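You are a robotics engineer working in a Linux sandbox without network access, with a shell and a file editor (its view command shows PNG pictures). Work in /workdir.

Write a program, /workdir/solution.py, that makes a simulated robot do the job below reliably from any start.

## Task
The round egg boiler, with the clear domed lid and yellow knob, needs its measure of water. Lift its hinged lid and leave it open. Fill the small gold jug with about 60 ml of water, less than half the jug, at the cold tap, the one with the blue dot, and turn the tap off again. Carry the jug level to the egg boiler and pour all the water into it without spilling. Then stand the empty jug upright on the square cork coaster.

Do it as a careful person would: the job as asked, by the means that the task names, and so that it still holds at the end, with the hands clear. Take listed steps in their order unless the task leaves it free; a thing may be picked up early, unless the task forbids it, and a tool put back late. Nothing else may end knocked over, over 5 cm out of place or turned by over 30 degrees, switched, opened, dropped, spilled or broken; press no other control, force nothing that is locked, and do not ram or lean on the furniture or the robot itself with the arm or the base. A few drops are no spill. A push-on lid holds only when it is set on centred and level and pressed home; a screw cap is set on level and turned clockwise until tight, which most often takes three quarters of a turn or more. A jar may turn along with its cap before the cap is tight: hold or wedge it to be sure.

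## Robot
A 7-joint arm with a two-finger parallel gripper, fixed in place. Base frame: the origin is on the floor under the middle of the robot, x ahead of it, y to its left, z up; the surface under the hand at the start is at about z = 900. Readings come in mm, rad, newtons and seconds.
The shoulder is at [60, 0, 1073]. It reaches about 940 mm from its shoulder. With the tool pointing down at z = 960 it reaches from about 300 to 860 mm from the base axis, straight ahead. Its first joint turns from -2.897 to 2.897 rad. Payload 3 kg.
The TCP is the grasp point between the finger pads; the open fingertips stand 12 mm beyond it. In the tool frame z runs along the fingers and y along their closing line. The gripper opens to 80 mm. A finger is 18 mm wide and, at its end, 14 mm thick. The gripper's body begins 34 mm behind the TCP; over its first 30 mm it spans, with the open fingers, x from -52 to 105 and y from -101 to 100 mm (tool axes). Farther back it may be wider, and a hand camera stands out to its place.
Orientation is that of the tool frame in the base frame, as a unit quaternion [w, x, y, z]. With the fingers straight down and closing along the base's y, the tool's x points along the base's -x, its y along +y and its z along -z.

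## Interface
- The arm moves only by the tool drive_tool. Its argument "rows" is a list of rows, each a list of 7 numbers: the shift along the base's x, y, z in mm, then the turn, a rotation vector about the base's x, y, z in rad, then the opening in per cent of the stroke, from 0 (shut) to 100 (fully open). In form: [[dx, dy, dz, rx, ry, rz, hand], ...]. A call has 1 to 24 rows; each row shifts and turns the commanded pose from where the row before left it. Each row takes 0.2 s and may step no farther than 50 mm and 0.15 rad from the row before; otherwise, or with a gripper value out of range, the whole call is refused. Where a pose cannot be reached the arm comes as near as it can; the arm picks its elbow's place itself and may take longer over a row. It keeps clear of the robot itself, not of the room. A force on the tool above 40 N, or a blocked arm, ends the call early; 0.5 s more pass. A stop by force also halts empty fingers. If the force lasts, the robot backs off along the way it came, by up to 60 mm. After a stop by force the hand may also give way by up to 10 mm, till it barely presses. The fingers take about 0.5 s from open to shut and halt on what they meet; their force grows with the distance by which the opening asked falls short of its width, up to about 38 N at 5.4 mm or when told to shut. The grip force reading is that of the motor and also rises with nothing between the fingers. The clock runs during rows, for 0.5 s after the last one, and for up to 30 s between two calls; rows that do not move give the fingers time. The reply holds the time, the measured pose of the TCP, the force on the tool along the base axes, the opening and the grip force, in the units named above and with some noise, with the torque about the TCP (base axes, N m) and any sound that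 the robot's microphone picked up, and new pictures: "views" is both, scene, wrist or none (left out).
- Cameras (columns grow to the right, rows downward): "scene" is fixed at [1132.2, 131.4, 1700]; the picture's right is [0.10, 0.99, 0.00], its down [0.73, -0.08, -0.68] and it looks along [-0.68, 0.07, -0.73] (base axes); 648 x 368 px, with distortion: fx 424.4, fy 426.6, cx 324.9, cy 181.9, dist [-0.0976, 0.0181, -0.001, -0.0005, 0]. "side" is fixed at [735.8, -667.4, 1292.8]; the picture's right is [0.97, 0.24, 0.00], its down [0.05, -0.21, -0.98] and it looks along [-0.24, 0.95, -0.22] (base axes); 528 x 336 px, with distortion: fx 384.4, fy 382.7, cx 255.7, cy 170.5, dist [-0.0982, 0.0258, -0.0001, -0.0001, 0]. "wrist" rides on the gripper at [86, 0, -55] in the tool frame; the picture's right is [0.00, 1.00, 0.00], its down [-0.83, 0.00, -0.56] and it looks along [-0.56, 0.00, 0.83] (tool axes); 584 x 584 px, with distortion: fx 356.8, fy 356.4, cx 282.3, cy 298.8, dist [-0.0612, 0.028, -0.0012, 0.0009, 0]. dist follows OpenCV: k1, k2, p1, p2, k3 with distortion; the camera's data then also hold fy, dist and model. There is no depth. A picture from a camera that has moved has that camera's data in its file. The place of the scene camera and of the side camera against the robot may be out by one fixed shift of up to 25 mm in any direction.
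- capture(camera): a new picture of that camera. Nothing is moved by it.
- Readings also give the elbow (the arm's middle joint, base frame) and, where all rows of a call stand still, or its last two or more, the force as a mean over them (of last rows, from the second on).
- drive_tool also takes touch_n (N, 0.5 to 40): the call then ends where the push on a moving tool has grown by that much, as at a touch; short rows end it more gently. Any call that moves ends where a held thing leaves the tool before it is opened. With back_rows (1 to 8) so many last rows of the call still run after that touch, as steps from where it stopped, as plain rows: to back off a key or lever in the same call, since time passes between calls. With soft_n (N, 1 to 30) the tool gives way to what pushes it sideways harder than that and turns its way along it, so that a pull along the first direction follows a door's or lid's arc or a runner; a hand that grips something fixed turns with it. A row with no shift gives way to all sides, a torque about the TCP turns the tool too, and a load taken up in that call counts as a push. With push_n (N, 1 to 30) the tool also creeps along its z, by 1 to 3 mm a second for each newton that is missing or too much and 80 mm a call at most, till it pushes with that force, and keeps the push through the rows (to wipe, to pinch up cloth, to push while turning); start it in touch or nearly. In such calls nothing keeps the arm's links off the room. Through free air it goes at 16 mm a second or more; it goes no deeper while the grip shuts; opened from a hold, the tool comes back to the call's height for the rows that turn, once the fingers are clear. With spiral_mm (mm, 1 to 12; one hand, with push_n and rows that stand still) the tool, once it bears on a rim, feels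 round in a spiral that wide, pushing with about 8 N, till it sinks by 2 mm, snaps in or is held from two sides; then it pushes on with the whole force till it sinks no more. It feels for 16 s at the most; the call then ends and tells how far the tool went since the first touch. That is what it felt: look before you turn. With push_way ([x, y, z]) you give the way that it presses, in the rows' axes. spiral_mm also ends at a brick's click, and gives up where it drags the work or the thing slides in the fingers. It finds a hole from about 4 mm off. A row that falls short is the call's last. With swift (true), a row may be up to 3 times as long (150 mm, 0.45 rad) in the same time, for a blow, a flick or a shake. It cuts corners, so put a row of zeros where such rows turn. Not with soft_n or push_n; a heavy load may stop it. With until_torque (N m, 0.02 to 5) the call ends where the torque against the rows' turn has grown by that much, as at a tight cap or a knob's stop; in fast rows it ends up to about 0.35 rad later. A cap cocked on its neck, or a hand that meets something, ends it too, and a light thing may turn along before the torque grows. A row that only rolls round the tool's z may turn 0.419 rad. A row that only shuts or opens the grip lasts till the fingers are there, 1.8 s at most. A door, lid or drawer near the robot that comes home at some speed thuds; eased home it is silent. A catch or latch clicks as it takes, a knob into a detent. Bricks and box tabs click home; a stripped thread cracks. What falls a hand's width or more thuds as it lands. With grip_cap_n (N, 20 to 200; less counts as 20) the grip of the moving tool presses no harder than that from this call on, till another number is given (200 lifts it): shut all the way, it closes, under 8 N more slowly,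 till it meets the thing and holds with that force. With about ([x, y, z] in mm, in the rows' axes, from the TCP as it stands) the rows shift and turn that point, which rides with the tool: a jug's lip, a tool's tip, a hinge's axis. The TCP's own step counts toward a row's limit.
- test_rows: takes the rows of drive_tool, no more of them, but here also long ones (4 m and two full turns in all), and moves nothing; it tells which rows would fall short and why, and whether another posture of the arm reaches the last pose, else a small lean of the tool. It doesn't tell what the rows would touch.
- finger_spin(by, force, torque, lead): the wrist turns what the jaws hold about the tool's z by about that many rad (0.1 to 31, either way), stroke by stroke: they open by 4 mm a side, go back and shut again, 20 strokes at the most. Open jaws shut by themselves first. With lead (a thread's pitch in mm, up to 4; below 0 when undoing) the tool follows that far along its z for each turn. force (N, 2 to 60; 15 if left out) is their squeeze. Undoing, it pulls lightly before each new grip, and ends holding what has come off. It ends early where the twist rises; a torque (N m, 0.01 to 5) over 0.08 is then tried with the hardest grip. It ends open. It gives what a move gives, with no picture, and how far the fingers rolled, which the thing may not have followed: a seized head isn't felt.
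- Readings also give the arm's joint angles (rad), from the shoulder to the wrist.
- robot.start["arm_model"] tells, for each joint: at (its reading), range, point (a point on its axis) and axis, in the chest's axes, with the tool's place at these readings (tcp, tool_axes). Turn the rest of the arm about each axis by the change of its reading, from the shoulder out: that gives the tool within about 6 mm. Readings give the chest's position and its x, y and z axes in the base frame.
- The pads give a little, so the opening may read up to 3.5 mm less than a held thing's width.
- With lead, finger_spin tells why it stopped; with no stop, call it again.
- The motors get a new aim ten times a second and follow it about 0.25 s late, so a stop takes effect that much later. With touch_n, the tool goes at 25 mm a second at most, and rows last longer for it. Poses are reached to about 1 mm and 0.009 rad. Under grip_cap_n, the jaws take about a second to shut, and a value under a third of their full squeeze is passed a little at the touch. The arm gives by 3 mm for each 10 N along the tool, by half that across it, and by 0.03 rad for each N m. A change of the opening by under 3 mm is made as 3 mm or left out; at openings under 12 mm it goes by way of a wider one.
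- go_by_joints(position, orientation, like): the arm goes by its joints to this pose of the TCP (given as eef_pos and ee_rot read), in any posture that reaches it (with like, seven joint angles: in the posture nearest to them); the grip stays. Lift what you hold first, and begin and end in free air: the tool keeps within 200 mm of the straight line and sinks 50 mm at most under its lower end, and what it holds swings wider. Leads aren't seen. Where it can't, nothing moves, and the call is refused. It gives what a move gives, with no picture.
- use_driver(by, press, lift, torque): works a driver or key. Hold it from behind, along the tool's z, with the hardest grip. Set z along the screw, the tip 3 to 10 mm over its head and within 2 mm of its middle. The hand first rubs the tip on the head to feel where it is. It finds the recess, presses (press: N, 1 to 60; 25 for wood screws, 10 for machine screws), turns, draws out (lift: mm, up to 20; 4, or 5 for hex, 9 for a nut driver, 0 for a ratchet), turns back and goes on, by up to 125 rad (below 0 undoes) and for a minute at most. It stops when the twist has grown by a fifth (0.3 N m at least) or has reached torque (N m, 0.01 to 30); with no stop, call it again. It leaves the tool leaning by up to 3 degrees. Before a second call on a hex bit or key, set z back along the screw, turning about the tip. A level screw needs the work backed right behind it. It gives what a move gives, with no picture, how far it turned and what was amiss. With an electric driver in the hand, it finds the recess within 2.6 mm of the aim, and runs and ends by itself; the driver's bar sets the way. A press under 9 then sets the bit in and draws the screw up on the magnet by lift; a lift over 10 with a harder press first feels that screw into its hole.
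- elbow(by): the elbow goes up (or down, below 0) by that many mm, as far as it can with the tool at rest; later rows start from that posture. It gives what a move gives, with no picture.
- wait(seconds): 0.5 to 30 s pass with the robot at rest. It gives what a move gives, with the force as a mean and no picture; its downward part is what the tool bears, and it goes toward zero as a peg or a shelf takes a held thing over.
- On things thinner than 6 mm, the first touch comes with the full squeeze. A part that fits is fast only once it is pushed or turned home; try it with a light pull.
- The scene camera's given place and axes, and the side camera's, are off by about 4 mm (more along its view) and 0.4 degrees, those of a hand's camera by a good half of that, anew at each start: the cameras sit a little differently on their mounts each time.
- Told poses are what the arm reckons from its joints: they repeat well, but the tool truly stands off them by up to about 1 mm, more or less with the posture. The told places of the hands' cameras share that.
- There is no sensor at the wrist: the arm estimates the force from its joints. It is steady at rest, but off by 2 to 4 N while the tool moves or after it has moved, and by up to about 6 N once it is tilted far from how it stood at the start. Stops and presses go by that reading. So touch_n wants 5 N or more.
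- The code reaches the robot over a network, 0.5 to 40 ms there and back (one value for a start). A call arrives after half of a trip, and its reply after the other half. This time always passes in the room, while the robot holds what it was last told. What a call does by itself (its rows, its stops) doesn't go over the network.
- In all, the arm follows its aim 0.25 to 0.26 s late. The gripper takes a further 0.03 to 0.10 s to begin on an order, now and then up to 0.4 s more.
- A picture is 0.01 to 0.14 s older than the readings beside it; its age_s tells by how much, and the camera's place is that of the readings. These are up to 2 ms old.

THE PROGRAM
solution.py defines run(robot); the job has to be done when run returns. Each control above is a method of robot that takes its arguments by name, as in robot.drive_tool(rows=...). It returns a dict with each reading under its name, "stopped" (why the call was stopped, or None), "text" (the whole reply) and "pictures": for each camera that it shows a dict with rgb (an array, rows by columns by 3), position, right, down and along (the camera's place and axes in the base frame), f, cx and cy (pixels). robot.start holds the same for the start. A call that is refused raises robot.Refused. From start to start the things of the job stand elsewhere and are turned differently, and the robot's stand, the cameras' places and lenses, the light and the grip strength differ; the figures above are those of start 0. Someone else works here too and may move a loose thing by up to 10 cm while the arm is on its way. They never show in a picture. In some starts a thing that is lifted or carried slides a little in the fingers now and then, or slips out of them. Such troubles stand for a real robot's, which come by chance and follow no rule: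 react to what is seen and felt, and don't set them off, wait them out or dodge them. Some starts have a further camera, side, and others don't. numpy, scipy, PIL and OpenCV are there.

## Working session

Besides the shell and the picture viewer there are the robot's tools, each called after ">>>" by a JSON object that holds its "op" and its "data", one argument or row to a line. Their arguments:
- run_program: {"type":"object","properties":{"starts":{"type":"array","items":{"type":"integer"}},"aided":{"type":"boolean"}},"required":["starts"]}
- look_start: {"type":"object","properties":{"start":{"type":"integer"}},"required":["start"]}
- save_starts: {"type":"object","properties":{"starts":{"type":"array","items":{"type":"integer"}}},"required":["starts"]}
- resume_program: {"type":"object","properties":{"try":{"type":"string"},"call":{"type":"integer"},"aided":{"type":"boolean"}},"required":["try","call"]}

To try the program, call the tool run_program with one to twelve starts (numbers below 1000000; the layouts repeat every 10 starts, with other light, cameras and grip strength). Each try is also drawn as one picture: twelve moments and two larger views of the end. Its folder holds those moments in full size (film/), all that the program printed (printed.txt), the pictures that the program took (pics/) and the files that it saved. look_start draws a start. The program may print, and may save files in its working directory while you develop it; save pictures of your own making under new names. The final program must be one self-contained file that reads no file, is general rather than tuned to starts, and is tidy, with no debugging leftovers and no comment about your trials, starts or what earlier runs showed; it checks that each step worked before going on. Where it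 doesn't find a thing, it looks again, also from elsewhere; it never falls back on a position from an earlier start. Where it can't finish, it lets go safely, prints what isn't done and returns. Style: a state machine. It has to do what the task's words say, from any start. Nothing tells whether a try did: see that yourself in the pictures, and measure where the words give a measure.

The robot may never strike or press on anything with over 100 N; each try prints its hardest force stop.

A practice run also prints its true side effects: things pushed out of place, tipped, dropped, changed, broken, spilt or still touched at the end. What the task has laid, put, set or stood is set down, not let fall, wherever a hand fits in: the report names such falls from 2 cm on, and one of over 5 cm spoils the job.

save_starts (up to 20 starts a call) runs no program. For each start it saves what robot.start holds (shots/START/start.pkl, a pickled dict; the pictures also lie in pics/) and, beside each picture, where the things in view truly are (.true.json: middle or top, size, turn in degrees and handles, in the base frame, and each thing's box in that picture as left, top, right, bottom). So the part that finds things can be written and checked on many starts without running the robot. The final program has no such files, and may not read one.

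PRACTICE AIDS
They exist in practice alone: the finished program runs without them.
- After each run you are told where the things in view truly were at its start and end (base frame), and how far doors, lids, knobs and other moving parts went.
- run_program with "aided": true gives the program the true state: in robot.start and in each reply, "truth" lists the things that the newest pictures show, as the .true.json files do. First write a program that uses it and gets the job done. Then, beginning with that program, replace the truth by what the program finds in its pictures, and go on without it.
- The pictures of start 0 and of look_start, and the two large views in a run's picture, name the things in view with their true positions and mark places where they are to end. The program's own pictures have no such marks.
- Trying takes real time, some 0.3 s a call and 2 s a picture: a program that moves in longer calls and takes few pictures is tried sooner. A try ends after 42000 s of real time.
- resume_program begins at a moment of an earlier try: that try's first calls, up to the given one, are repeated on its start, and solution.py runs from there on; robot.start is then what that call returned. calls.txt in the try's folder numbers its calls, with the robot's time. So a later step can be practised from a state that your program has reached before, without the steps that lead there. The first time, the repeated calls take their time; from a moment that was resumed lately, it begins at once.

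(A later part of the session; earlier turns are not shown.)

```bash
cd /workdir; ls; wc -l src/*.py; cat build.sh
```

```text
build.sh
dev
pics
runs
shots
solution.py
src
start0
  134 src/a_geo.py
  377 src/b_plan.py
  105 src/c_arm.py
  345 src/d_eyes.py
   56 src/d_eyes_truth.py
  420 src/e_job.py
   71 src/z_dbg.py
 1508 total
#!/bin/bash
cd /workdir
case $1 in
 truth) cat src/a_geo.py src/b_plan.py src/c_arm.py src/d_eyes_truth.py src/e_job.py src/z_dbg.py > solution.py;;
 dev) cat src/a_geo.py src/b_plan.py src/c_arm.py src/d_eyes.py src/e_job.py src/z_dbg.py > solution.py;;
 final) cat src/a_geo.py src/b_plan.py src/c_arm.py src/d_eyes.py src/e_job.py > solution.py;;
esac
```

```bash
cd /workdir; cat src/a_geo.py src/c_arm.py
```

```text
"""Give the egg boiler its measure of water.

A state machine (class Job) runs the steps.  Things are found with the wrist camera,
motions are chosen by simulating the arm among the known obstacles, and the water is
weighed with the arm's force reading.  Lengths are mm, angles degrees unless noted.
Poses are 4 x 4 matrices in the base frame.
"""
from collections import Counter, namedtuple
from contextlib import suppress
from itertools import compress, product

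import cv2
import numpy as np
from scipy.optimize import minimize
from scipy.spatial.transform import Rotation

TOP = 900.0                       # height of the worktop
SHOULDER = np.array([60.0, 0.0])
MAST, MAST_HEAD = (-172.0, 165.0), (-100.0, 195.0, 1535.0)        # on the robot's stand
MEASURE, ENOUGH = 60.0, 52.0      # ml wanted, and the least that will do

# Jug frame: origin under its axis, x toward the spout.
SPOUT = (36.0, 0.0, 84.0)
JUG_PROFILE = [(0, 23), (6, 29), (16, 34), (28, 35.5), (42, 33.5), (56, 28), (68, 24.5),
               (77, 26), (84, 28.5)]                              # height, radius
JUG_HANDLE = [(-27, 73), (-42, 76), (-54, 73), (-63, 64), (-65, 53), (-59, 42), (-47, 33),
              (-34, 28)]                                          # x, z of its centre line
JUG_WALL, JUG_BOTTOM = 2.0, 3.0

# Boiler frame: origin under its centre, x toward the hinge.
BOILER_RADIUS, BOILER_RIM = 85.0, 70.0
HINGE = (90.0, 0.0, 72.0)
KNOB = (-28.0, 0.0, 159.0)
LID_OPEN, LID_PUSHED = 78.0, 86.0                                 # least angle of an open lid, and the aim

# Tap frame: origin under the cold tap's pillar, x toward the wall, y toward the hot tap.
HOT_TAP = (6.0, 190.0)
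DOT_HEIGHT = 153.0
LEVER = (-75.0, 0.0, 149.0)
OUTLET = (-135.0, 0.0, 85.0)
BASIN = (-383.0, -88.0, -105.0, 270.0)                            # x from, to, y from, to
FRONT_EDGE = -520.0               # x of the worktop's edge
TRICKLE = 8.3                     # turn of the lever that gives a thin stream

COASTER_SIDE, COASTER_HEIGHT = 90.0, 5.0


class Trouble(Exception):
    """A step did not go as it should."""


# ---------------------------------------------------------------------------- geometry

def shift(x=0.0, y=0.0, z=0.0):
    """Translation; like turn and tool, it takes arrays and then gives a stack of poses."""
    x, y, z = np.broadcast_arrays(x, y, z)
    pose = np.tile(np.eye(4), x.shape + (1, 1))
    pose[..., 0, 3], pose[..., 1, 3], pose[..., 2, 3] = x, y, z
    return pose


def turn(axis, degrees):
    angle = np.radians(degrees)
    i, j = {"x": (1, 2), "y": (2, 0), "z": (0, 1)}[axis]
    pose = np.tile(np.eye(4), np.shape(angle) + (1, 1))
    pose[..., i, i] = pose[..., j, j] = np.cos(angle)
    pose[..., j, i], pose[..., i, j] = np.sin(angle), -np.sin(angle)
    return pose


def tool(tilt, roll=0.0):
    """The tool pointing down, tilted toward x; unrolled, its camera is on the near side."""
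    return turn("y", 180.0 - np.asarray(tilt)) @ turn("z", roll)


def standing(x, y, yaw, z=TOP):
    return shift(x, y, z) @ turn("z", yaw)


def turned_about(point, axis, degrees):
    return shift(*point) @ turn(axis, degrees) @ shift(*np.negative(point))


def place(pose, points):
    """Points given in the frame of pose, as points of the base frame."""
    points = np.asarray(points, float)
    if points.ndim == 1:
        return pose[..., :3, :3] @ points + pose[..., :3, 3]
    return points @ np.swapaxes(pose[..., :3, :3], -1, -2) + pose[..., None, :3, 3]


def seen_from(pose, points):
    """Coordinates (x, y, z) of base points in the frame of pose."""
    return np.moveaxis((points - pose[:3, 3]) @ pose[:3, :3], -1, 0)


def heading(vector):
    return np.degrees(np.arctan2(vector[..., 1], vector[..., 0]))


def bearing(point):
    """Direction from the shoulder to a point."""
    return heading(np.asarray(point)[..., :2] - SHOULDER)


def yaw_of(pose):
    return heading(pose[..., :3, 0])


def wrap(degrees):
    return (degrees + 180.0) % 360.0 - 180.0


def apart(a, b):
    """Horizontal distance between two poses."""
    return float(np.linalg.norm(a[:2, 3] - b[:2, 3]))


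def twist(start, end):
    """Rotation vector (rad, base axes) that turns one pose into the other."""
    change = end[..., :3, :3] @ np.swapaxes(start[..., :3, :3], -1, -2)
    return Rotation.from_matrix(change).as_rotvec()


def to_corner(a, b):
    """Signed distance to the region in which both a and b are negative."""
    return np.hypot(np.maximum(a, 0), np.maximum(b, 0)) + np.minimum(np.maximum(a, b), 0)


def to_segment(points, a, b):
    along = np.clip((points - a) @ (b - a) / ((b - a) @ (b - a)), 0, 1)
    return np.linalg.norm(points - a - along[..., None] * (b - a), axis=-1)


# ---------------------------------------------------------------------------- the arm

class Arm:
    """Moves the tool and keeps track of the pose that it has been told."""

    ROW_TIME, ROWS_A_CALL = 0.2, 24

    def __init__(self, robot, planner):
        self.robot, self.planner = robot, planner
        self.reply = robot.start
        self.pose = self.measured
        self.opening = 100.0 * min(1.0, self.width / 80.0)

    @property
    def measured(self):
        w, x, y, z = self.reply["ee_rot"]
        pose = shift(*self.reply["eef_pos"])
        pose[:3, :3] = Rotation.from_quat([x, y, z, w]).as_matrix()
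        return pose

    @property
    def joints(self):
        return np.array(self.reply["joint angles"])

    @property
    def width(self):
        return self.reply["grip_width"]

    @property
    def time(self):
        return self.reply["t"]

    def follow(self, poses, speed=180.0, spin=38.0, **options):
        """Straight moves through the poses, a repeated pose being a pause; False if stopped."""
        rows, goals, last = [], [], self.pose
        for pose in poses:
            step, swing = pose[:3, 3] - last[:3, 3], twist(last, pose)
            seconds = max(np.linalg.norm(step) / speed, np.degrees(np.linalg.norm(swing)) / spin)
            count = max(1, int(np.ceil(seconds / self.ROW_TIME)))
            for share in np.arange(1, count + 1) / count:
                goal = shift(*(last[:3, 3] + share * step))
                goal[:3, :3] = Rotation.from_rotvec(share * swing).as_matrix() @ last[:3, :3]
                goals.append(goal)
                rows.append(np.r_[step / count, swing / count, self.opening].tolist())
            last = pose
        for first in range(0, len(rows), self.ROWS_A_CALL):
            batch = rows[first:first + self.ROWS_A_CALL]
            self.reply = self.robot.drive_tool(rows=batch, **options)
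            if not self._arrived(goals[first + len(batch) - 1]):
                return False
        return True

    def move(self, poses, **options):
        if not self.follow(poses, **options):
            raise Trouble(f"the arm did not get there ({self.reply['stopped'] or 'out of reach'})")

    def _arrived(self, goal):
        measured = self.measured
        there = (not self.reply["stopped"] and np.linalg.norm(measured[:3, 3] - goal[:3, 3]) < 6
                 and np.linalg.norm(twist(measured, goal)) < 0.06)
        self.pose = goal if there else measured
        return there

    def go(self, joints):
        """Take the empty hand through free air to a posture."""
        stops = self.planner.transit(self.joints, joints)
        for start, end in zip(stops, stops[1:]):
            count = int(np.ceil(max(np.abs(end - start) / [0.9, 0.7, 0.9, 0.7, 1.2, 0.9, 3.0])))
            postures = np.linspace(start, end, count + 1)
            for before, posture in zip(postures, postures[1:]):
                self._swing(self.planner.model.forward(np.linspace(before, posture, 7)[1:])[0], posture)

    def _swing(self, poses, posture):
        x, y, z, w = Rotation.from_matrix(poses[-1, :3, :3]).as_quat().tolist()
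        try:
            self.reply = self.robot.go_by_joints(position=poses[-1, :3, 3].tolist(),
                                                 orientation=[w, x, y, z], like=posture.tolist())
        except self.robot.Refused:
            return self.move(poses)
        if not self._arrived(poses[-1]):
            raise Trouble("the arm was stopped on its way")

    def open(self, opening):
        if opening != self.opening:
            self.opening = opening
            self.follow([self.pose] * 2)

    def shut(self, force=200):
        """Shut the fingers and give the width of what they hold."""
        self.opening = 0
        self.follow([self.pose] * 3, grip_cap_n=force)
        return self.width

    def back_off(self, distance=85.0):
        self.move([self.pose @ shift(z=-distance)], speed=120)

    def weigh(self):
        """The time and the mean force on the resting tool."""
        self.reply = self.robot.wait(seconds=0.5)
        return np.r_[self.time, self.reply["mean force"]]

    def picture(self):
        return self.robot.capture(camera="wrist")["pictures"]["wrist"]
```

```bash
cd /workdir; cat src/e_job.py
```

```text
# ---------------------------------------------------------------------------- the job

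class Job:
    """The state machine.  Each state does one step, checks it and gives the next state."""

    THINGS = ("taps", "boiler", "jug", "coaster")
    VISITS = 9                    # how often a state may be entered before the job is given up
    VANTAGES = ((430, 420, 8), (380, 430, -4), (530, 420, 16))    # radius, height and tilt of the hand

    def __init__(self, robot):
        self.world = World()
        self.planner = Planner(robot.start, self.world)
        self.arm = Arm(robot, self.planner)
        self.eyes = Eyes(self.arm, self.world)
        self.troubles = (Trouble, robot.Refused)
        self.visits = Counter()
        self.ahead = bearing(self.arm.pose[:3, 3])
        self.grip = None          # how the jug is held, while it is
        self.sits = None          # how it shows to the camera in that grip
        self.tap_open = False     # whether the cold tap has been turned on and not seen off since
        self.running = False      # whether water is seen to run
        self.flow = None          # ml a second, once weighed at this setting of the tap
        self.water = 0.0          # ml in the jug
        self.gauged = True        # whether that amount has been seen since it last changed
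        self.poured = 0.0         # ml in the boiler

    def run(self):
        state = self.survey
        while state is not None:
            self.visits[state] += 1
            if self.visits[state] > self.VISITS:
                state = self.give_up
            try:
                state = state()
            except self.troubles as trouble:
                print(f"{state.__name__}: {trouble}")
                state = self.recover

    def next_step(self):
        """The state that takes the job on from where it stands, with the hand empty."""
        if any(getattr(self.world, name) is None for name in self.THINGS):
            return self.shut_tap if self.tap_open else self.survey
        if self.world.lid < LID_OPEN:
            return self.open_lid
        if not self.gauged:
            return self.gauge
        if self.water + self.poured < ENOUGH:
            return self.fill_jug if self.running else self.open_tap
        if self.tap_open:
            return self.shut_tap
        return self.pour if self.water else self.check

    # ---- states

    def survey(self):
        """Look over the worktop for what is missing, each time from other places."""
        sweep = self.visits[self.survey] - 1
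        radius, height, tilt = self.VANTAGES[sweep % len(self.VANTAGES)]
        directions = self.ahead + 14 * sweep % 35 + np.array([0, 35, -35, 70, -70, 105, -105])
        missing = {name: [] for name in self.THINGS if getattr(self.world, name) is None}
        views = []
        self.arm.open(100)
        for direction in dict.fromkeys(np.clip(directions, -110, 95)):
            pose = standing(*SHOULDER, direction) @ shift(radius, 0, height) @ tool(tilt)
            for route in self.planner.rank([Route([pose])], near=self.arm.joints):
                self.arm.go(route.joints)
                views.append(self.eyes.view())
                for name, sightings in missing.items():
                    sightings += [seen for seen in self.eyes.search(views[-1], name, views[:-1])
                                  if seen.match > Eyes.SURE]
            if all(missing.values()):
                break
        unseen = [name for name, sightings in missing.items() if not self.eyes.note(name, sightings)]
        if "taps" in missing and "taps" not in unseen:
            self.find("taps")
        if unseen:
            raise Trouble(f"cannot find the {', '.join(unseen)}")
        return self.next_step()

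    def open_lid(self):
        """Lift the lid by its knob; where the arm cannot follow it all the way, push it on."""
        world, arm = self.world, self.arm
        self.find("boiler")
        if world.lid < 32:
            route = self.best(knob_routes(world), "lift the lid")
            self.approach(route, 60, "boiler")
            if not 18 < arm.shut(force=20) < 33:
                raise Trouble("missed the knob")
            arm.move(route.poses[len(APPROACH):-1], speed=60, spin=25)
            world.lid = route.choice
            arm.open(60)
            arm.move(route.poses[-1:], speed=120)
            return self.open_lid
        if world.lid < LID_OPEN:
            route = self.best(push_routes(world), "push the lid up")
            arm.open(0)
            arm.go(route.joints)
            arm.move(route.poses[:-1], speed=50, spin=20)
            world.lid = LID_PUSHED
            arm.move(route.poses[-1:], speed=70)
            return self.open_lid
        return self.next_step()

    def open_tap(self):
        """With the jug ready to hand, open the cold tap to a thin stream."""
        if not self.tap_open and not self.ways_to_take_jug(HANDLE_GRIPS, fill_ends):
            return self.shift_jug
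        self.turn_lever(max(TRICKLE, self.world.lever + 2.5))
        self.running, self.flow = self.stream(), None
        return self.next_step()

    def shift_jug(self):
        """Take the jug by its neck to a place where its handle can be reached."""
        if not self.take_jug(NECK_GRIPS, parking_ends):
            raise Trouble("no way to take the jug")
        self.set_jug_down(parking_ends(self.world))
        return self.next_step()

    def fill_jug(self):
        """Hold the jug under the stream for its measure, then stand it beside the sink."""
        if not self.take_jug(HANDLE_GRIPS, fill_ends):
            return self.shift_jug
        above, beside, under = self.carry(fill_ends(self.world))
        self.move_jug([beside], speed=120)
        try:
            self.catch_water(beside @ self.grip.pose, under @ self.grip.pose)
        finally:
            self.move_jug([beside, above], speed=120)
        self.set_jug_down(parking_ends(self.world))
        return self.next_step()

    def gauge(self):
        """See how much water the standing jug holds; the weighed amount counts as far as it agrees."""
        seen = self.eyes.water_amount(self.find("jug"))
        if seen is not None:
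            self.water = float(np.clip(self.water, seen - 4, seen + 4))
        elif not self.jug_has_water():
            self.water = 0.0
        self.gauged = True
        return self.next_step()

    def shut_tap(self):
        self.turn_lever(0, push=min(30, 8 * self.visits[self.shut_tap]))
        self.running = self.stream()
        self.tap_open = self.running or self.world.lever > 5
        return self.next_step()

    def pour(self):
        """Empty the jug into the boiler and stand it on the coaster."""
        self.find("boiler")
        if self.world.lid < LID_OPEN:
            return self.open_lid
        self.find("coaster")
        if not self.take_jug(HANDLE_GRIPS, pour_ends):
            return self.shift_jug
        tipping = self.carry(pour_ends(self.world))
        self.confirm("boiler")
        self.tip_jug(tipping @ self.grip.pose)
        self.set_jug_down(self.coaster_ends(self.world), onto="coaster")
        return self.check

    def stand_jug(self):
        if not (self.take_jug(HANDLE_GRIPS, self.coaster_ends) or self.take_jug(NECK_GRIPS, self.coaster_ends)):
            return self.shift_jug
        self.set_jug_down(self.coaster_ends(self.world), onto="coaster")
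        return self.check

    def check(self):
        """See that the jug is empty and on the coaster, and that the lid has stayed open."""
        self.find("jug")
        if self.jug_has_water() and self.visits[self.pour] < 3:
            self.water, self.poured = self.poured, 0.0
            return self.pour
        self.find("coaster")
        if apart(self.world.jug, self.world.coaster) > 20:
            return self.stand_jug
        self.find("boiler")
        if self.world.lid < LID_OPEN:
            return self.open_lid
        print(f"Done: about {self.poured:.0f} ml poured.")
        return None

    def recover(self):
        """Free the hand; if the jug has slipped out of it, have it looked at where it fell."""
        if self.grip is None:
            self.withdraw()
        elif self.arm.shut() > self.grip.width[0]:
            self.put_jug_away()
        else:
            lost, opening = self.jug_in_hand(), self.grip.opening
            self.grip, self.gauged, self.world.jug = None, False, standing(*lost[:2, 3], yaw_of(lost))
            self.arm.open(opening)
            self.arm.follow([shift(z=70) @ self.arm.pose], speed=80)
        return self.next_step()

    def give_up(self):
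        world = self.world
        with suppress(*self.troubles):
            if self.grip is not None:
                self.put_jug_away()
            self.withdraw()
        with suppress(*self.troubles):
            if self.tap_open and self.grip is None:
                self.shut_tap()
        placed = world.jug is not None and world.coaster is not None and apart(world.jug, world.coaster) < 25
        steps = {"open the lid": world.lid >= LID_OPEN, "fill the jug": self.water + self.poured >= ENOUGH,
                 "turn the tap off": not self.tap_open, "pour the water": self.poured >= ENOUGH,
                 "stand the empty jug on the coaster": placed and self.poured}
        print("Not done:", ", ".join(step for step, done in steps.items() if not done) or "the last check")

    # ---- looking

    def best(self, routes, purpose):
        ranked = self.planner.rank(routes, near=self.arm.joints)
        if not ranked:
            raise Trouble(f"no way to {purpose}")
        return ranked[0]

    def look(self, target, slant, distance, side=0.0):
        self.arm.open(100)
        self.arm.go(self.best(look_routes(self.eyes.mount, target, slant, distance, side), "look").joints)

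    def find(self, name):
        """Measure a thing anew and give the view; if need be, look from other sides and farther off."""
        boiler = ((0, 0, 70), 36, 380) if self.world.lid < 15 else ((35, 0, 95), 15, 360)
        point, slant, distance = {"taps": ((0, 60, 150), 20, 300), "boiler": boiler,
                                  "jug": ((0, 0, 40), 20, 300), "coaster": ((0, 0, 0), 12, 330)}[name]
        target = place(getattr(self.world, name), point)
        for side, farther in ((0, 1.0), (70, 1.15), (-70, 1.3)):
            self.look(target, slant, distance * farther, side)
            view = self.eyes.view()
            if self.eyes.locate(view, name):
                return view
        setattr(self.world, name, None)
        raise Trouble(f"cannot see the {name}")

    def confirm(self, name):
        """Make sure, from where the hand is, that a thing has not been moved."""
        view = self.eyes.view()
        if self.grip is not None:
            view.cover((JUG, self.arm.pose @ self.sits))
        if not self.eyes.unmoved(view, name):
            self.eyes.note(name, self.eyes.search(view, name))
            raise Trouble(f"the {name} has been moved")

    def stream(self):
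        self.look(place(self.world.taps, (OUTLET[0], 0, 10)), 50, 260)
        return self.eyes.stream(self.eyes.view())

    def jug_has_water(self):
        self.look(place(self.world.jug, (0, 0, 60)), 0, 220)
        view = self.eyes.view()
        return self.eyes.locate(view, "jug") and self.eyes.water_in_jug(view)

    # ---- handling

    def approach(self, route, opening, name):
        """Come to a grip in short steps, and look after each whether the thing is still there."""
        self.arm.open(opening)
        self.arm.go(route.joints)
        for pose in route.poses[:len(APPROACH)]:
            self.arm.move([pose], speed=70)
            self.confirm(name)

    def withdraw(self):
        """Let go, draw the empty hand back from whatever it is near, and raise it if it is low."""
        arm = self.arm
        if self.world.clearance(arm.pose[:3, 3]) < 70:
            arm.open(max(arm.opening, min(100, (arm.width + 25) / 0.8)))
            arm.follow([arm.pose @ shift(z=-60)], speed=100)
        raised = Route(shift(z=[30, 60]) @ arm.pose)
        if arm.pose[2, 3] < TOP + 300 and self.planner.rank([raised], arm.joints):
            arm.follow(raised.poses, speed=100)

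    def turn_lever(self, angle, push=None):
        """Turn the cold tap's lever to an angle or, with a push (N), on till it meets its stop."""
        world, arm = self.world, self.arm
        route = self.best(lever_routes(world), "reach the cold tap")
        arm.open(50)
        arm.go(route.joints)
        arm.move(route.poses[:len(APPROACH)], speed=70)
        if not 7 < arm.shut(force=20) < 20:
            raise Trouble("missed the lever")
        if push:
            arm.follow(lever_pose(world, np.linspace(world.lever, -8, 8), route.choice), speed=6, touch_n=push)
            world.lever = heading(-seen_from(world.taps, arm.pose[:3, 3]))
        else:
            before, world.lever, self.tap_open = world.lever, angle, True
            arm.move(lever_pose(world, np.linspace(before, angle, 4), route.choice), speed=15)
        arm.open(50)
        arm.back_off()

    def ways_to_take_jug(self, grips, ends):
        self.find("jug")
        return carry_routes(self.planner, grips, self.world.jug, ends(self.world), near=self.arm.joints)

    def take_jug(self, grips, ends):
        """Grip the jug so that it can be carried through one of the ends; False if there is no way."""
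        routes = self.ways_to_take_jug(grips, ends)
        if not routes:
            return False
        grip = routes[0].choice[0]
        self.approach(routes[0], grip.opening, "jug")
        if not grip.width[0] < self.arm.shut() < grip.width[1]:
            raise Trouble("missed the jug")
        self.sits = self.eyes.held_jug(self.eyes.view(), np.linalg.inv(grip.pose))
        self.grip, self.world.jug = grip, None
        return True

    def jug_in_hand(self):
        return self.arm.pose @ np.linalg.inv(self.grip.pose)

    def move_jug(self, poses, **options):
        """Move the held jug through poses; where it has slid in the grip, bring it back to the last."""
        self.arm.move(np.array(poses) @ self.grip.pose, **options)
        if self.arm.width < self.grip.width[0]:
            raise Trouble("the jug has slipped out")
        sits = self.eyes.held_jug(self.eyes.view(), self.sits)
        if np.degrees(np.linalg.norm(twist(self.sits, sits))) > 4:
            self.grip = self.grip._replace(pose=self.grip.pose @ self.sits @ np.linalg.inv(sits))
            self.sits = sits
            self.arm.move([poses[-1] @ self.grip.pose], speed=50, spin=20)

    def carry(self, ends):
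        """Carry the jug level to the beginning of the best of the ends, and give that end's poses."""
        for _ in range(3):
            grip = self.grip
            routes = carry_routes(self.planner, [grip], self.jug_in_hand(), ends, joints=self.arm.joints)
            if not routes:
                break
            _, leg, end = routes[0].choice
            self.move_jug(leg[:1], speed=60)
            self.move_jug([*leg[1:], end[0]], speed=140, spin=35)
            rest = Route(end @ self.grip.pose, held=np.linalg.inv(self.grip.pose))
            if self.grip is grip or self.planner.rank([rest], self.arm.joints, jug=False):
                return end
        raise Trouble("no way to carry the jug")

    def catch_water(self, beside, under):
        """Hold the jug in the stream for as long as the rise of its weight says that it needs."""
        arm, wanted = self.arm, MEASURE - self.poured - self.water
        self.gauged = False
        arm.move([under], speed=110)
        began, readings = arm.time - 0.9, []                      # it also fills on its way in and out
        while self.flow is None or wanted / self.flow > arm.time - began + 1.2:
            readings.append(arm.weigh())
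            gain = self.gain(readings)
            if gain is None and len(readings) > 8:
                self.running = False
                raise Trouble("no water is felt to get into the jug")
            self.flow = gain or self.flow
        pause = max(0, round((wanted / self.flow - arm.time + began) / arm.ROW_TIME))
        self.water += self.flow * (arm.time - began + pause * arm.ROW_TIME)
        arm.move([under] * pause + [beside], speed=110)

    @staticmethod
    def gain(readings):
        """The ml gained a second, if any.  Steps of the reading show sideways too and are left out."""
        if len(readings) < 5:
            return None
        seconds, x, y, z = np.diff(readings, axis=0).T
        sideways = np.hypot(x, y)
        rates = (-z / 0.00981 / seconds)[sideways < 0.03 + 2 * np.median(sideways)]
        rate = rates[np.abs(rates - np.sort(rates)[len(rates) // 2]) < 7].mean()
        return rate if rate > 0.7 else None

    def tip_jug(self, poses):
        """Tip the jug slowly through the tool's poses, let it drain and bring it upright again."""
        arm = self.arm
        arm.move(poses[1:3], speed=80, spin=25)
        reached = 2
        try:
            for pose in poses[3:]:
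                arm.move([pose], speed=60, spin=12)
                reached += 1
            arm.move([poses[-1]] * 10)
            self.water, self.poured = 0.0, self.poured + self.water
        finally:
            arm.move(poses[reached::-1], speed=100, spin=30)

    @staticmethod
    def coaster_ends(world):
        return stand_ends(place(world.coaster, (0, 0, COASTER_HEIGHT)))

    def set_jug_down(self, ends, onto=None):
        _, low, down = self.carry(ends)
        if onto:
            self.confirm(onto)
        self.move_jug([low], speed=60)
        self.lower_jug(down)

    def lower_jug(self, down):
        """Lower the jug till it is felt to stand, at about the pose down, and let go of it."""
        arm = self.arm
        for push in (6, 8, 10):
            if arm.follow([shift(z=-12) @ down @ self.grip.pose], speed=8, touch_n=push):
                raise Trouble("nothing bears the jug")
            if arm.width < self.grip.width[0]:
                raise Trouble("the jug has slipped out")
            if self.jug_in_hand()[2, 3] < down[2, 3] + 4:
                break
        arm.open(self.grip.opening)
        self.grip, self.world.jug = None, down
        arm.back_off()

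    def put_jug_away(self):
        """Set the held jug down on a free place, or failing that where it is."""
        try:
            self.set_jug_down(parking_ends(self.world))
        except self.troubles:
            jug = self.jug_in_hand()
            down = standing(*jug[:2, 3], yaw_of(jug))
            if self.world.clearance(place(down, (0, 0, 45))) < 40 or not self.world.on_worktop(down[:3, 3]):
                raise
            self.arm.move([shift(z=15) @ down @ self.grip.pose], speed=60)
            self.lower_jug(down)


def run(robot):
    Job(robot).run()
```

```bash
cd /workdir; cat src/b_plan.py
```

```text
# ---------------------------------------------------------------------------- planning

class World:
    """What is known of the things, and how far a point is from the nearest of them."""

    def __init__(self):
        self.taps = self.boiler = self.jug = self.coaster = None
        self.lid = 0.0
        self.lever = 0.0

    def on_worktop(self, points):
        x = seen_from(self.taps, points)[0]
        return (x > FRONT_EDGE) & (x < 20)

    def clearance(self, points, lid=None, jug=True):
        height = points[..., 2] - TOP
        gaps = [to_corner(np.linalg.norm(points[..., :2] - SHOULDER, axis=-1) - 140, height - 290),
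                to_corner(np.linalg.norm(points[..., :2] - MAST, axis=-1) - 25, height - 680),
                np.linalg.norm(points - MAST_HEAD, axis=-1) - 65]
        if self.taps is None:
            gaps.append(height)
        else:
            gaps += self._sink_gaps(points, height)
        if self.boiler is not None:
            gaps += self._boiler_gaps(points, height, self.lid if lid is None else lid)
        if self.jug is not None and jug:
            x, y, _ = seen_from(self.jug, points)
            gaps.append(to_corner(np.hypot(x - np.clip(x, -35, 0), y) - 36, height - 86))
        return np.minimum.reduce(gaps)

    def _sink_gaps(self, points, height):
        x, y, _ = seen_from(self.taps, points)
        inside = np.minimum.reduce([x - BASIN[0], BASIN[1] - x, y - BASIN[2], BASIN[3] - y])
        over_basin = np.where(height > 0, np.hypot(inside, height), np.minimum(inside, height + 155))
        gaps = [np.where(inside > 0, over_basin, height),
                to_corner(60 - x, height - 400),                  # what stands on the sill
                200 - x,                                          # the window
                to_corner(330 - y, height - 140)]                 # the draining board
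        for tap, lever in ((self.taps, self.lever), (self.taps @ shift(*HOT_TAP), 0.0)):
            for frame, a, b, radius in ((tap, (0, 0, 0), (0, 0, 135), 22),
                                        (tap, (0, 0, 70), (-120, 0, 106), 14),
                                        (tap, (-120, 0, 106), (-134, 0, 97), 13),
                                        (tap @ turn("z", lever), (0, 0, 140), (-84, 0, 150), 8)):
                gaps.append(to_segment(points, place(frame, a), place(frame, b)) - radius)
        if self.boiler is not None:                               # stores along the wall
            beyond = seen_from(self.taps, self.boiler[:3, 3])[1] - 200
            gaps.append(to_corner(to_corner(y - beyond, -130 - x), height - 330))
        return gaps

    def _boiler_gaps(self, points, height, lid):
        x, y, _ = seen_from(self.boiler, points)
        gaps = [to_corner(np.hypot(x, y) - BOILER_RADIUS, height - BOILER_RIM),
                to_corner(np.hypot(x + 72, y) - 38, height - 50)]
        cos, sin = np.cos(np.radians(lid)), np.sin(np.radians(lid))
        x, z = x - HINGE[0], height - HINGE[2]
        x, z = cos * x - sin * z + HINGE[0], sin * x + cos * z    # in the lid's own frame
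        gaps.append(np.maximum(np.sqrt(x * x + y * y + z * z) - BOILER_RADIUS - 2, -z))
        gaps.append(np.sqrt((x - KNOB[0]) ** 2 + y * y + (z + HINGE[2] - KNOB[2]) ** 2) - 14)
        return gaps


class Kinematics:
    """The arm's model, for many postures at once."""

    def __init__(self, start):
        model = start["arm_model"]
        chest = np.array(start["chest position"], float)
        self.zero = np.array(model["at"])
        self.low, self.high = np.array(model["range"]).T
        self.low[3] = 0.47                                        # the arm is stretched here
        self.points = np.array(model["point"]) + chest
        self.axes = np.array(model["axis"]) / np.linalg.norm(model["axis"], axis=1)[:, None]
        self.screws = np.zeros((7, 4, 4))
        for screw, axis, point in zip(self.screws, self.axes, self.points):
            screw[:3, :3] = np.cross(np.eye(3), axis)
            screw[:3, 3] = np.cross(point, axis)
        self.tcp = shift(*(np.array(model["tcp"]) + chest))
        self.tcp[:3, :3] = Rotation.from_matrix(np.array(model["tool_axes"]).T).as_matrix()

    def forward(self, joints):
        """Pose of the tool, and a point on each joint's axis with that axis."""
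        pose = np.tile(np.eye(4), (len(joints), 1, 1))
        points, axes = [], []
        for i, screw in enumerate(self.screws):
            points.append(place(pose, self.points[i]))
            axes.append(pose[:, :3, :3] @ self.axes[i])
            angle = (joints[:, i] - self.zero[i])[:, None, None]
            pose = pose @ (np.eye(4) + np.sin(angle) * screw + (1 - np.cos(angle)) * (screw @ screw))
        return pose @ self.tcp, np.stack(points, 1), np.stack(axes, 1)

    def reach(self, joints, goals, rounds):
        """Least joint motion toward the goals, as the robot makes it; also the miss."""
        for step in range(rounds + 1):
            pose, points, axes = self.forward(joints)
            error = np.hstack([(goals - pose)[:, :3, 3] / 300, twist(pose, goals)])
            if step == rounds:
                return joints, 300 * np.linalg.norm(error, axis=1), points
            levers = pose[:, None, :3, 3] - points
            columns = np.concatenate([np.cross(axes, levers) / 300, axes], 2)
            gram = np.swapaxes(columns, 1, 2) @ columns + 1e-3 * np.eye(6)
            change = (columns @ np.linalg.solve(gram, error[..., None]))[..., 0]
            change /= np.maximum(1, np.abs(change).max(1, keepdims=True) / 0.4)
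            joints = np.clip(joints + change, self.low, self.high)

    def postures(self, goals, swing):
        """An elbow-up posture for each goal, with the elbow swung to a side."""
        joints = np.tile([swing, 0.3, -swing, 1.5, 0.0, 1.4, 0.0], (len(goals), 1))
        joints[:, 0] += np.radians(bearing(place(goals, (0, 0, -207))))
        between = np.swapaxes(self.forward(joints)[0][:, :3, :3], 1, 2) @ goals[:, :3, :3]
        roll = np.arctan2(between[:, 1, 0] - between[:, 0, 1], between[:, 0, 0] + between[:, 1, 1])
        middle = (self.low[6] + self.high[6]) / 2
        joints[:, 6] = (roll - middle + np.pi) % (2 * np.pi) - np.pi + middle
        return self.reach(np.clip(joints, self.low, self.high), goals, 16)[0]


# A way to do something: tool poses, a cost, the choices behind it, the lid's angle at each
# pose where it moves, the jug's pose in the tool where it is held, the first posture.
Route = namedtuple("Route", "poses cost choice lid held joints", defaults=(0.0, None, None, None, None))


class Planner:
    """Ranks routes by clearance, by distance from the joints' ends and by joint travel."""

    HAND = np.array([(0, y, z, 33) for y in (-72, -36, 0, 36, 72) for z in (-66, -98)]
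                    + [(-32, 0, -54, 28), (50, 0, -75, 20), (84, 0, -57, 27),
                       (0, 0, -145, 52), (0, 0, -207, 62), (0, 0, -255, 55)], float)
    FINGERS = np.array([(0, y, -8, 20) for y in (-40, 0, 40)], float)
    JUG = np.array([(0, 0, 43, 36), (4, 0, 66, 28)], float)
    # Along the forearm: share of its length, radius.
    FOREARM = np.array([(0, 90), (0.3, 75), (0.55, 75), (0.8, 85), (1.0, 85)])

    def __init__(self, start, world):
        self.model = Kinematics(start)
        self.world = world

    def rank(self, routes, joints=None, near=None, jug=True):
        """The workable routes, best first.

        They begin in the posture joints, else in one that is picked here and is, if possible,
        close to near.  Without jug, the standing jug does not count as an obstacle.
        """
        if not routes:
            return []
        poses = np.array([route.poses for route in routes])
        span = np.linalg.norm(place(poses, (0, 0, -207)) - self.model.points[0], axis=-1)
        within = span.max(1) < 805
        if not within.any():
            return []
        routes, poses = list(compress(routes, within)), poses[within]
        gaps = self._tool_gaps(routes, poses, jug)
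        costs = np.array([route.cost for route in routes]) + 3 * self._crowding(gaps)
        alive = np.flatnonzero(gaps.min(1) > 4)
        if not len(alive):
            return []
        if joints is None:
            first = np.vstack([self.model.postures(poses[alive, 0], swing) for swing in (-0.8, 0, 0.8)])
            alive = np.tile(alive, 3)
        else:
            first = np.tile(joints, (len(alive), 1))
        costs = costs[alive] + self._tracking_cost(first, poses[alive], jug) + 0.3 * np.abs(first[:, 2])
        if near is not None:
            costs += 0.15 * np.linalg.norm(first - near, axis=1)
        best = {}
        for i in np.argsort(costs):
            if np.isfinite(costs[i]) and alive[i] not in best:
                best[alive[i]] = routes[alive[i]]._replace(cost=costs[i], joints=first[i])
        return list(best.values())

    def transit(self, start, goal):
        """Postures that lead the empty hand from one posture to another through free air."""
        ways = []
        for out, back in product(self._escapes(start), self._escapes(goal)):
            stops = np.array([start] + out + back[::-1] + [goal])
            joints = np.vstack([np.linspace(a, b, 16) for a, b in zip(stops, stops[1:])])
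            pose, points, _ = self.model.forward(joints)
            gaps = np.minimum(self._gaps(pose, np.vstack([self.HAND, self.FINGERS])),
                              self._forearm_gaps(points))
            if gaps.min() > min(35, gaps[0] - 2, gaps[-1] - 2):
                ways.append((np.abs(np.diff(stops, axis=0)).max(1).sum() + 0.3 * len(stops), stops))
        if not ways:
            raise Trouble("no free way for the arm")
        return min(ways, key=lambda way: way[0])[1]

    def _escapes(self, joints):
        wrist = self.model.forward(joints[None])[1][0, 4]
        raised = joints - [0, 0.35, 0, 0, 0, 0, 0]
        ready = np.array([np.radians(min(bearing(wrist), 80)), -0.35, 0, 1.65, 0, 1.7, joints[6]])
        return [[], [raised], [ready], [raised, ready]]

    def _gaps(self, frames, spheres, **state):
        return (self.world.clearance(place(frames, spheres[:, :3]), **state) - spheres[:, 3]).min(-1)

    def _tool_gaps(self, routes, poses, jug):
        lid = None if routes[0].lid is None else np.array([route.lid for route in routes])[..., None]
        gaps = self._gaps(poses, self.HAND, lid=lid, jug=jug)
        if routes[0].held is not None:
            held = np.array([route.held for route in routes])[:, None]
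            gaps = np.minimum(gaps, self._gaps(poses @ held, self.JUG, jug=False))
        return gaps

    def _forearm_gaps(self, points, jug=True):
        elbow, wrist = points[:, None, 3], points[:, None, 4]
        centres = elbow + (wrist - elbow) * self.FOREARM[:, :1]
        return (self.world.clearance(centres, jug=jug) - self.FOREARM[:, 1]).min(-1)

    @staticmethod
    def _crowding(gaps):
        tight = np.clip(1 - gaps / 35, 0, 1) ** 2
        return tight.max(-1) + tight.mean(-1)

    def _tracking_cost(self, joints, poses, jug):
        worst_miss, travel, margins, gaps = 0.0, 0.0, [], []
        for goals in np.swapaxes(poses, 0, 1):
            moved, miss, points = self.model.reach(joints, goals, 3)
            travel = travel + np.linalg.norm(moved - joints, axis=1)
            joints, worst_miss = moved, np.maximum(worst_miss, miss)
            margins.append(np.minimum(joints - self.model.low, self.model.high - joints).min(1))
            gaps.append(self._forearm_gaps(points, jug))
        margin, gaps = np.min(margins, 0), np.transpose(gaps)
        cost = 0.15 * travel + 4 * np.clip(1 - margin / 0.5, 0, 1) ** 2 + 2 * self._crowding(gaps)
        return np.where((worst_miss < 3) & (margin > 0.1) & (gaps.min(1) > 0), cost, np.inf)


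# ---------------------------------------------------------------------------- routes

APPROACH = shift(z=-np.array([85.0, 55.0, 28.0, 0.0]))

# The tool's pose in the jug's frame, the opening to come with (%), the width when held, a cost.
Grip = namedtuple("Grip", "pose opening width cost")
HANDLE_GRIPS = [Grip(shift(x, 0, z) @ tool(tilt, roll), 50, (7, 17), 0.0)
                for (x, z, tilt), roll in product([(-47, 72, 15), (-50, 71, 32), (-52, 70, 45)], (0, 180))]
NECK_GRIPS = [Grip(shift(z=70) @ turn("z", end + side) @ tool(tilt, roll) @ shift(z=-tilt / 9), 100, (42, 66),
                   0.0 if end else (tilt / 35) ** 2)              # leaning over the handle leaves little room
              for end, side, tilt, roll in product((0, 180), range(-46, 47, 23), (0, 25, 45, 58), (0, 180))
              if tilt < 40 or abs(end + side) > 40]


def knob_routes(world):
    """Lift the lid by its knob, as far as the arm can follow it."""
    share = np.r_[np.zeros(len(APPROACH) - 1), np.linspace(0, 1, 13), 1]
    back = np.concatenate([APPROACH, shift(z=np.r_[np.zeros(12), -60])])
    routes = []
    for end, first, last, lean, roll in product((92, 55, 45, 36), range(-30, 31, 15), range(-72, 37, 12),
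                                                (0, -14, 14), (0, 180)):
        if abs(last + end) <= 75:
            lid = world.lid + share * (end - world.lid)
            knob = place(turned_about(HINGE, "y", lid), np.add(KNOB, (0, 0, 2)))
            aim = tool(first + share * (last - first)) @ turn("x", lean) @ turn("z", roll)
            cost = (0 if end > 90 else 2 + (55 - end) / 15) + abs(last + end - first) / 100 + abs(lean) / 14
            routes.append(Route(world.boiler @ shift(*knob.T) @ aim @ back, cost, end, lid))
    return routes


def push_routes(world):
    """Reach under the half open lid with shut fingers, bear its rim up and back, and drop clear."""
    share = np.r_[0, 0, np.linspace(0, 1, 9), 1, 1]
    lid = (world.lid - 7) * (1 - share) + LID_PUSHED * share
    rim = place(turned_about(HINGE, "y", lid), (-BOILER_RADIUS, 0, HINGE[2]))
    from_rim = shift(np.r_[np.full(11, 9), 25, 25], 0, np.r_[-67, -32, np.full(9, 3), -3, -67])
    routes = []
    for side, first, last, roll in product(range(-60, 61, 15), (80, 70, 60), (60, 45, 30), (0, 180)):
        if first + world.lid >= 110:
            aim = turn("z", side) @ tool(first + share * (last - first)) @ from_rim @ turn("z", roll)
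            cost = (side / 45) ** 2 + (last - 30) / 30
            routes.append(Route(world.boiler @ shift(*rim.T) @ aim, cost, None, np.maximum(lid, world.lid)))
    return routes


def lever_pose(world, angle, aim):
    return world.taps @ turn("z", angle) @ shift(*LEVER) @ aim


def lever_routes(world):
    """Take the cold tap's lever and turn it a little either way."""
    routes = []
    for tilt, lean in product((10, 25, 38), range(-45, 46, 15)):
        aim = turn("x", lean) @ tool(tilt)
        sweep = lever_pose(world, np.array([-4.0, TRICKLE + 6]), aim)
        poses = np.concatenate([lever_pose(world, world.lever, aim) @ APPROACH, sweep])
        routes.append(Route(poses, (38 - tilt) / 60 + abs(lean) / 45, aim))
    return routes


def look_routes(mount, target, slant, distance, side=0.0):
    """Put the camera about a distance from the target, looking about slant off the vertical."""
    routes = []
    for more, farther, aside, high in product((0, 10, 20, 32), (1, 1.2, 1.5), range(-60, 61, 30), (0, 16)):
        ray = shift(*target) @ turn("z", bearing(target) + side + aside) @ turn("y", -slant - more)
        camera = ray @ shift(z=distance * farther) @ tool(high) @ turn("z", 90)
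        routes.append(Route([camera @ np.linalg.inv(mount)],
                            more / 10 + 5 * (farther - 1) + abs(aside) / 60 + high / 25))
    return routes


def fill_ends(world):
    """Jug poses down into the basin beside the stream and on to under it."""
    under = world.taps @ shift(OUTLET[0] - 5, 0, OUTLET[2] - SPOUT[2] - 28)
    steps = shift([-65, -65, 0], 0, [70, 0, 0])
    return [Route(under @ turn("z", yaw) @ steps, abs(yaw) / 120) for yaw in range(-60, 61, 15)]


def pour_ends(world):
    """Jug poses that tip it with its lip low over the boiler: over the spout, if there is room."""
    pitch = np.array([0, 25, 50, 70, 88, 106, 124.0])
    toward = bearing(world.boiler[:3, 3]) + 180
    centre = shift(*world.boiler[:3, 3])
    spots = [centre] + [shift(*place(world.boiler @ turn("z", way), (30, 0, 0))) for way in range(90, 271, 45)]
    ends = []
    for side, lift, run_in in product((0, -30, 30, -60, 60), (22, 50), (0, 70)):
        lip = np.array([JUG_PROFILE[-1][1] if side else SPOUT[0], 0, SPOUT[2]])
        front = np.array([(radius, 0, height) for height, radius in JUG_PROFILE]) - lip
        hang = np.maximum(-place(turn("y", pitch), front)[..., 2].min(1), 0)
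        tipping = shift(-8, 0, BOILER_RIM + lift + hang) @ turn("y", pitch) @ shift(*-lip) @ turn("z", side)
        slide = turn("z", toward) @ shift(run_in * np.clip(1 - pitch / 50, 0, 1)) @ turn("z", -toward)
        for spot, yaw in product(spots, range(0, 360, 15)):
            cost = apart(spot, centre) / 40 + abs(side) / 30 + lift / 30 + run_in / 200
            ends.append(Route(spot @ slide @ turn("z", yaw) @ tipping, cost))
    return ends


def stand_ends(point, cost=0.0, preference=0.0):
    """Jug poses down onto a point; the preference is for the handle toward the robot."""
    return [Route(standing(*point[:2], bearing(point) + yaw, point[2] + np.array([35.0, 15.0, 0.0])),
                  cost + preference * (yaw / 90) ** 2) for yaw in range(-180, 180, 30)]


def parking_ends(world):
    """Jug poses down onto free places along the front of the worktop, beside the sink."""
    ends = []
    for x, y in product((-410, -360, -310), range(-200, -601, -50)):
        spot = world.taps @ shift(x, y)
        behind = seen_from(world.boiler, spot[:3, 3])[0] > 40     # where the cord lies
        room = apart(spot, world.boiler)
        reach = np.linalg.norm(spot[:2, 3] - SHOULDER)
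        if apart(spot, world.coaster) > 110 and room > (280 if behind else 170) and 350 < reach < 820:
            cost = -y / 500 + max(0, 260 - room) / 60 + abs(reach - 560) / 200
            ends += stand_ends(spot[:3, 3], cost, 0.6)
    return ends


def carry_legs(world, start, end):
    """Level ways for the jug from one pose to another, with their costs."""
    share = np.linspace(0, 1, 10)
    points = np.array([start[:2, 3], end[:2, 3]])
    (near, far), (first, last) = np.linalg.norm(points - SHOULDER, axis=1), bearing(points)
    angle = np.radians(first + share * wrap(last - first))
    short = wrap(yaw_of(end) - yaw_of(start))
    for height, bow, spin in product((35, 95, 160, 290), (0, 90, 180), (short, short - np.copysign(360, short))):
        radius = near + share * (far - near) - bow * np.sin(np.pi * share)
        across = standing(SHOULDER[0] + radius * np.cos(angle), SHOULDER[1] + radius * np.sin(angle),
                          yaw_of(start) + share * spin, TOP + height)
        over_floor = 1 - world.on_worktop(across[:, :3, 3]).mean()
        yield across, height / 120 + bow / 180 + over_floor


def carry_routes(planner, grips, start, ends, joints=None, near=None):
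    """Ranked routes that take the jug from start through one of the ends.

    With joints the jug is held already; without, the routes begin with the approach to it.
    """
    if joints is None:
        approaches = [Route(start @ grip.pose @ APPROACH, grip.cost, grip) for grip in grips]
        approaches = planner.rank(approaches, jug=False)[:8]
    else:
        approaches = [Route(np.zeros((0, 4, 4)), 0.0, grip) for grip in grips]
    routes = []
    for approach in approaches:
        grip = approach.choice
        held = np.linalg.inv(grip.pose)
        goals = [Route(end.poses @ grip.pose, end.cost, end, held=held) for end in ends]
        for end in [goal.choice for goal in planner.rank(goals, jug=False)[:12]]:
            for leg, cost in carry_legs(planner.world, start, end.poses[0]):
                poses = np.concatenate([approach.poses, leg @ grip.pose, end.poses @ grip.pose])
                routes.append(Route(poses, grip.cost + end.cost + cost, (grip, leg, end.poses), held=held))
    return planner.rank(routes, joints, near, jug=False)
```

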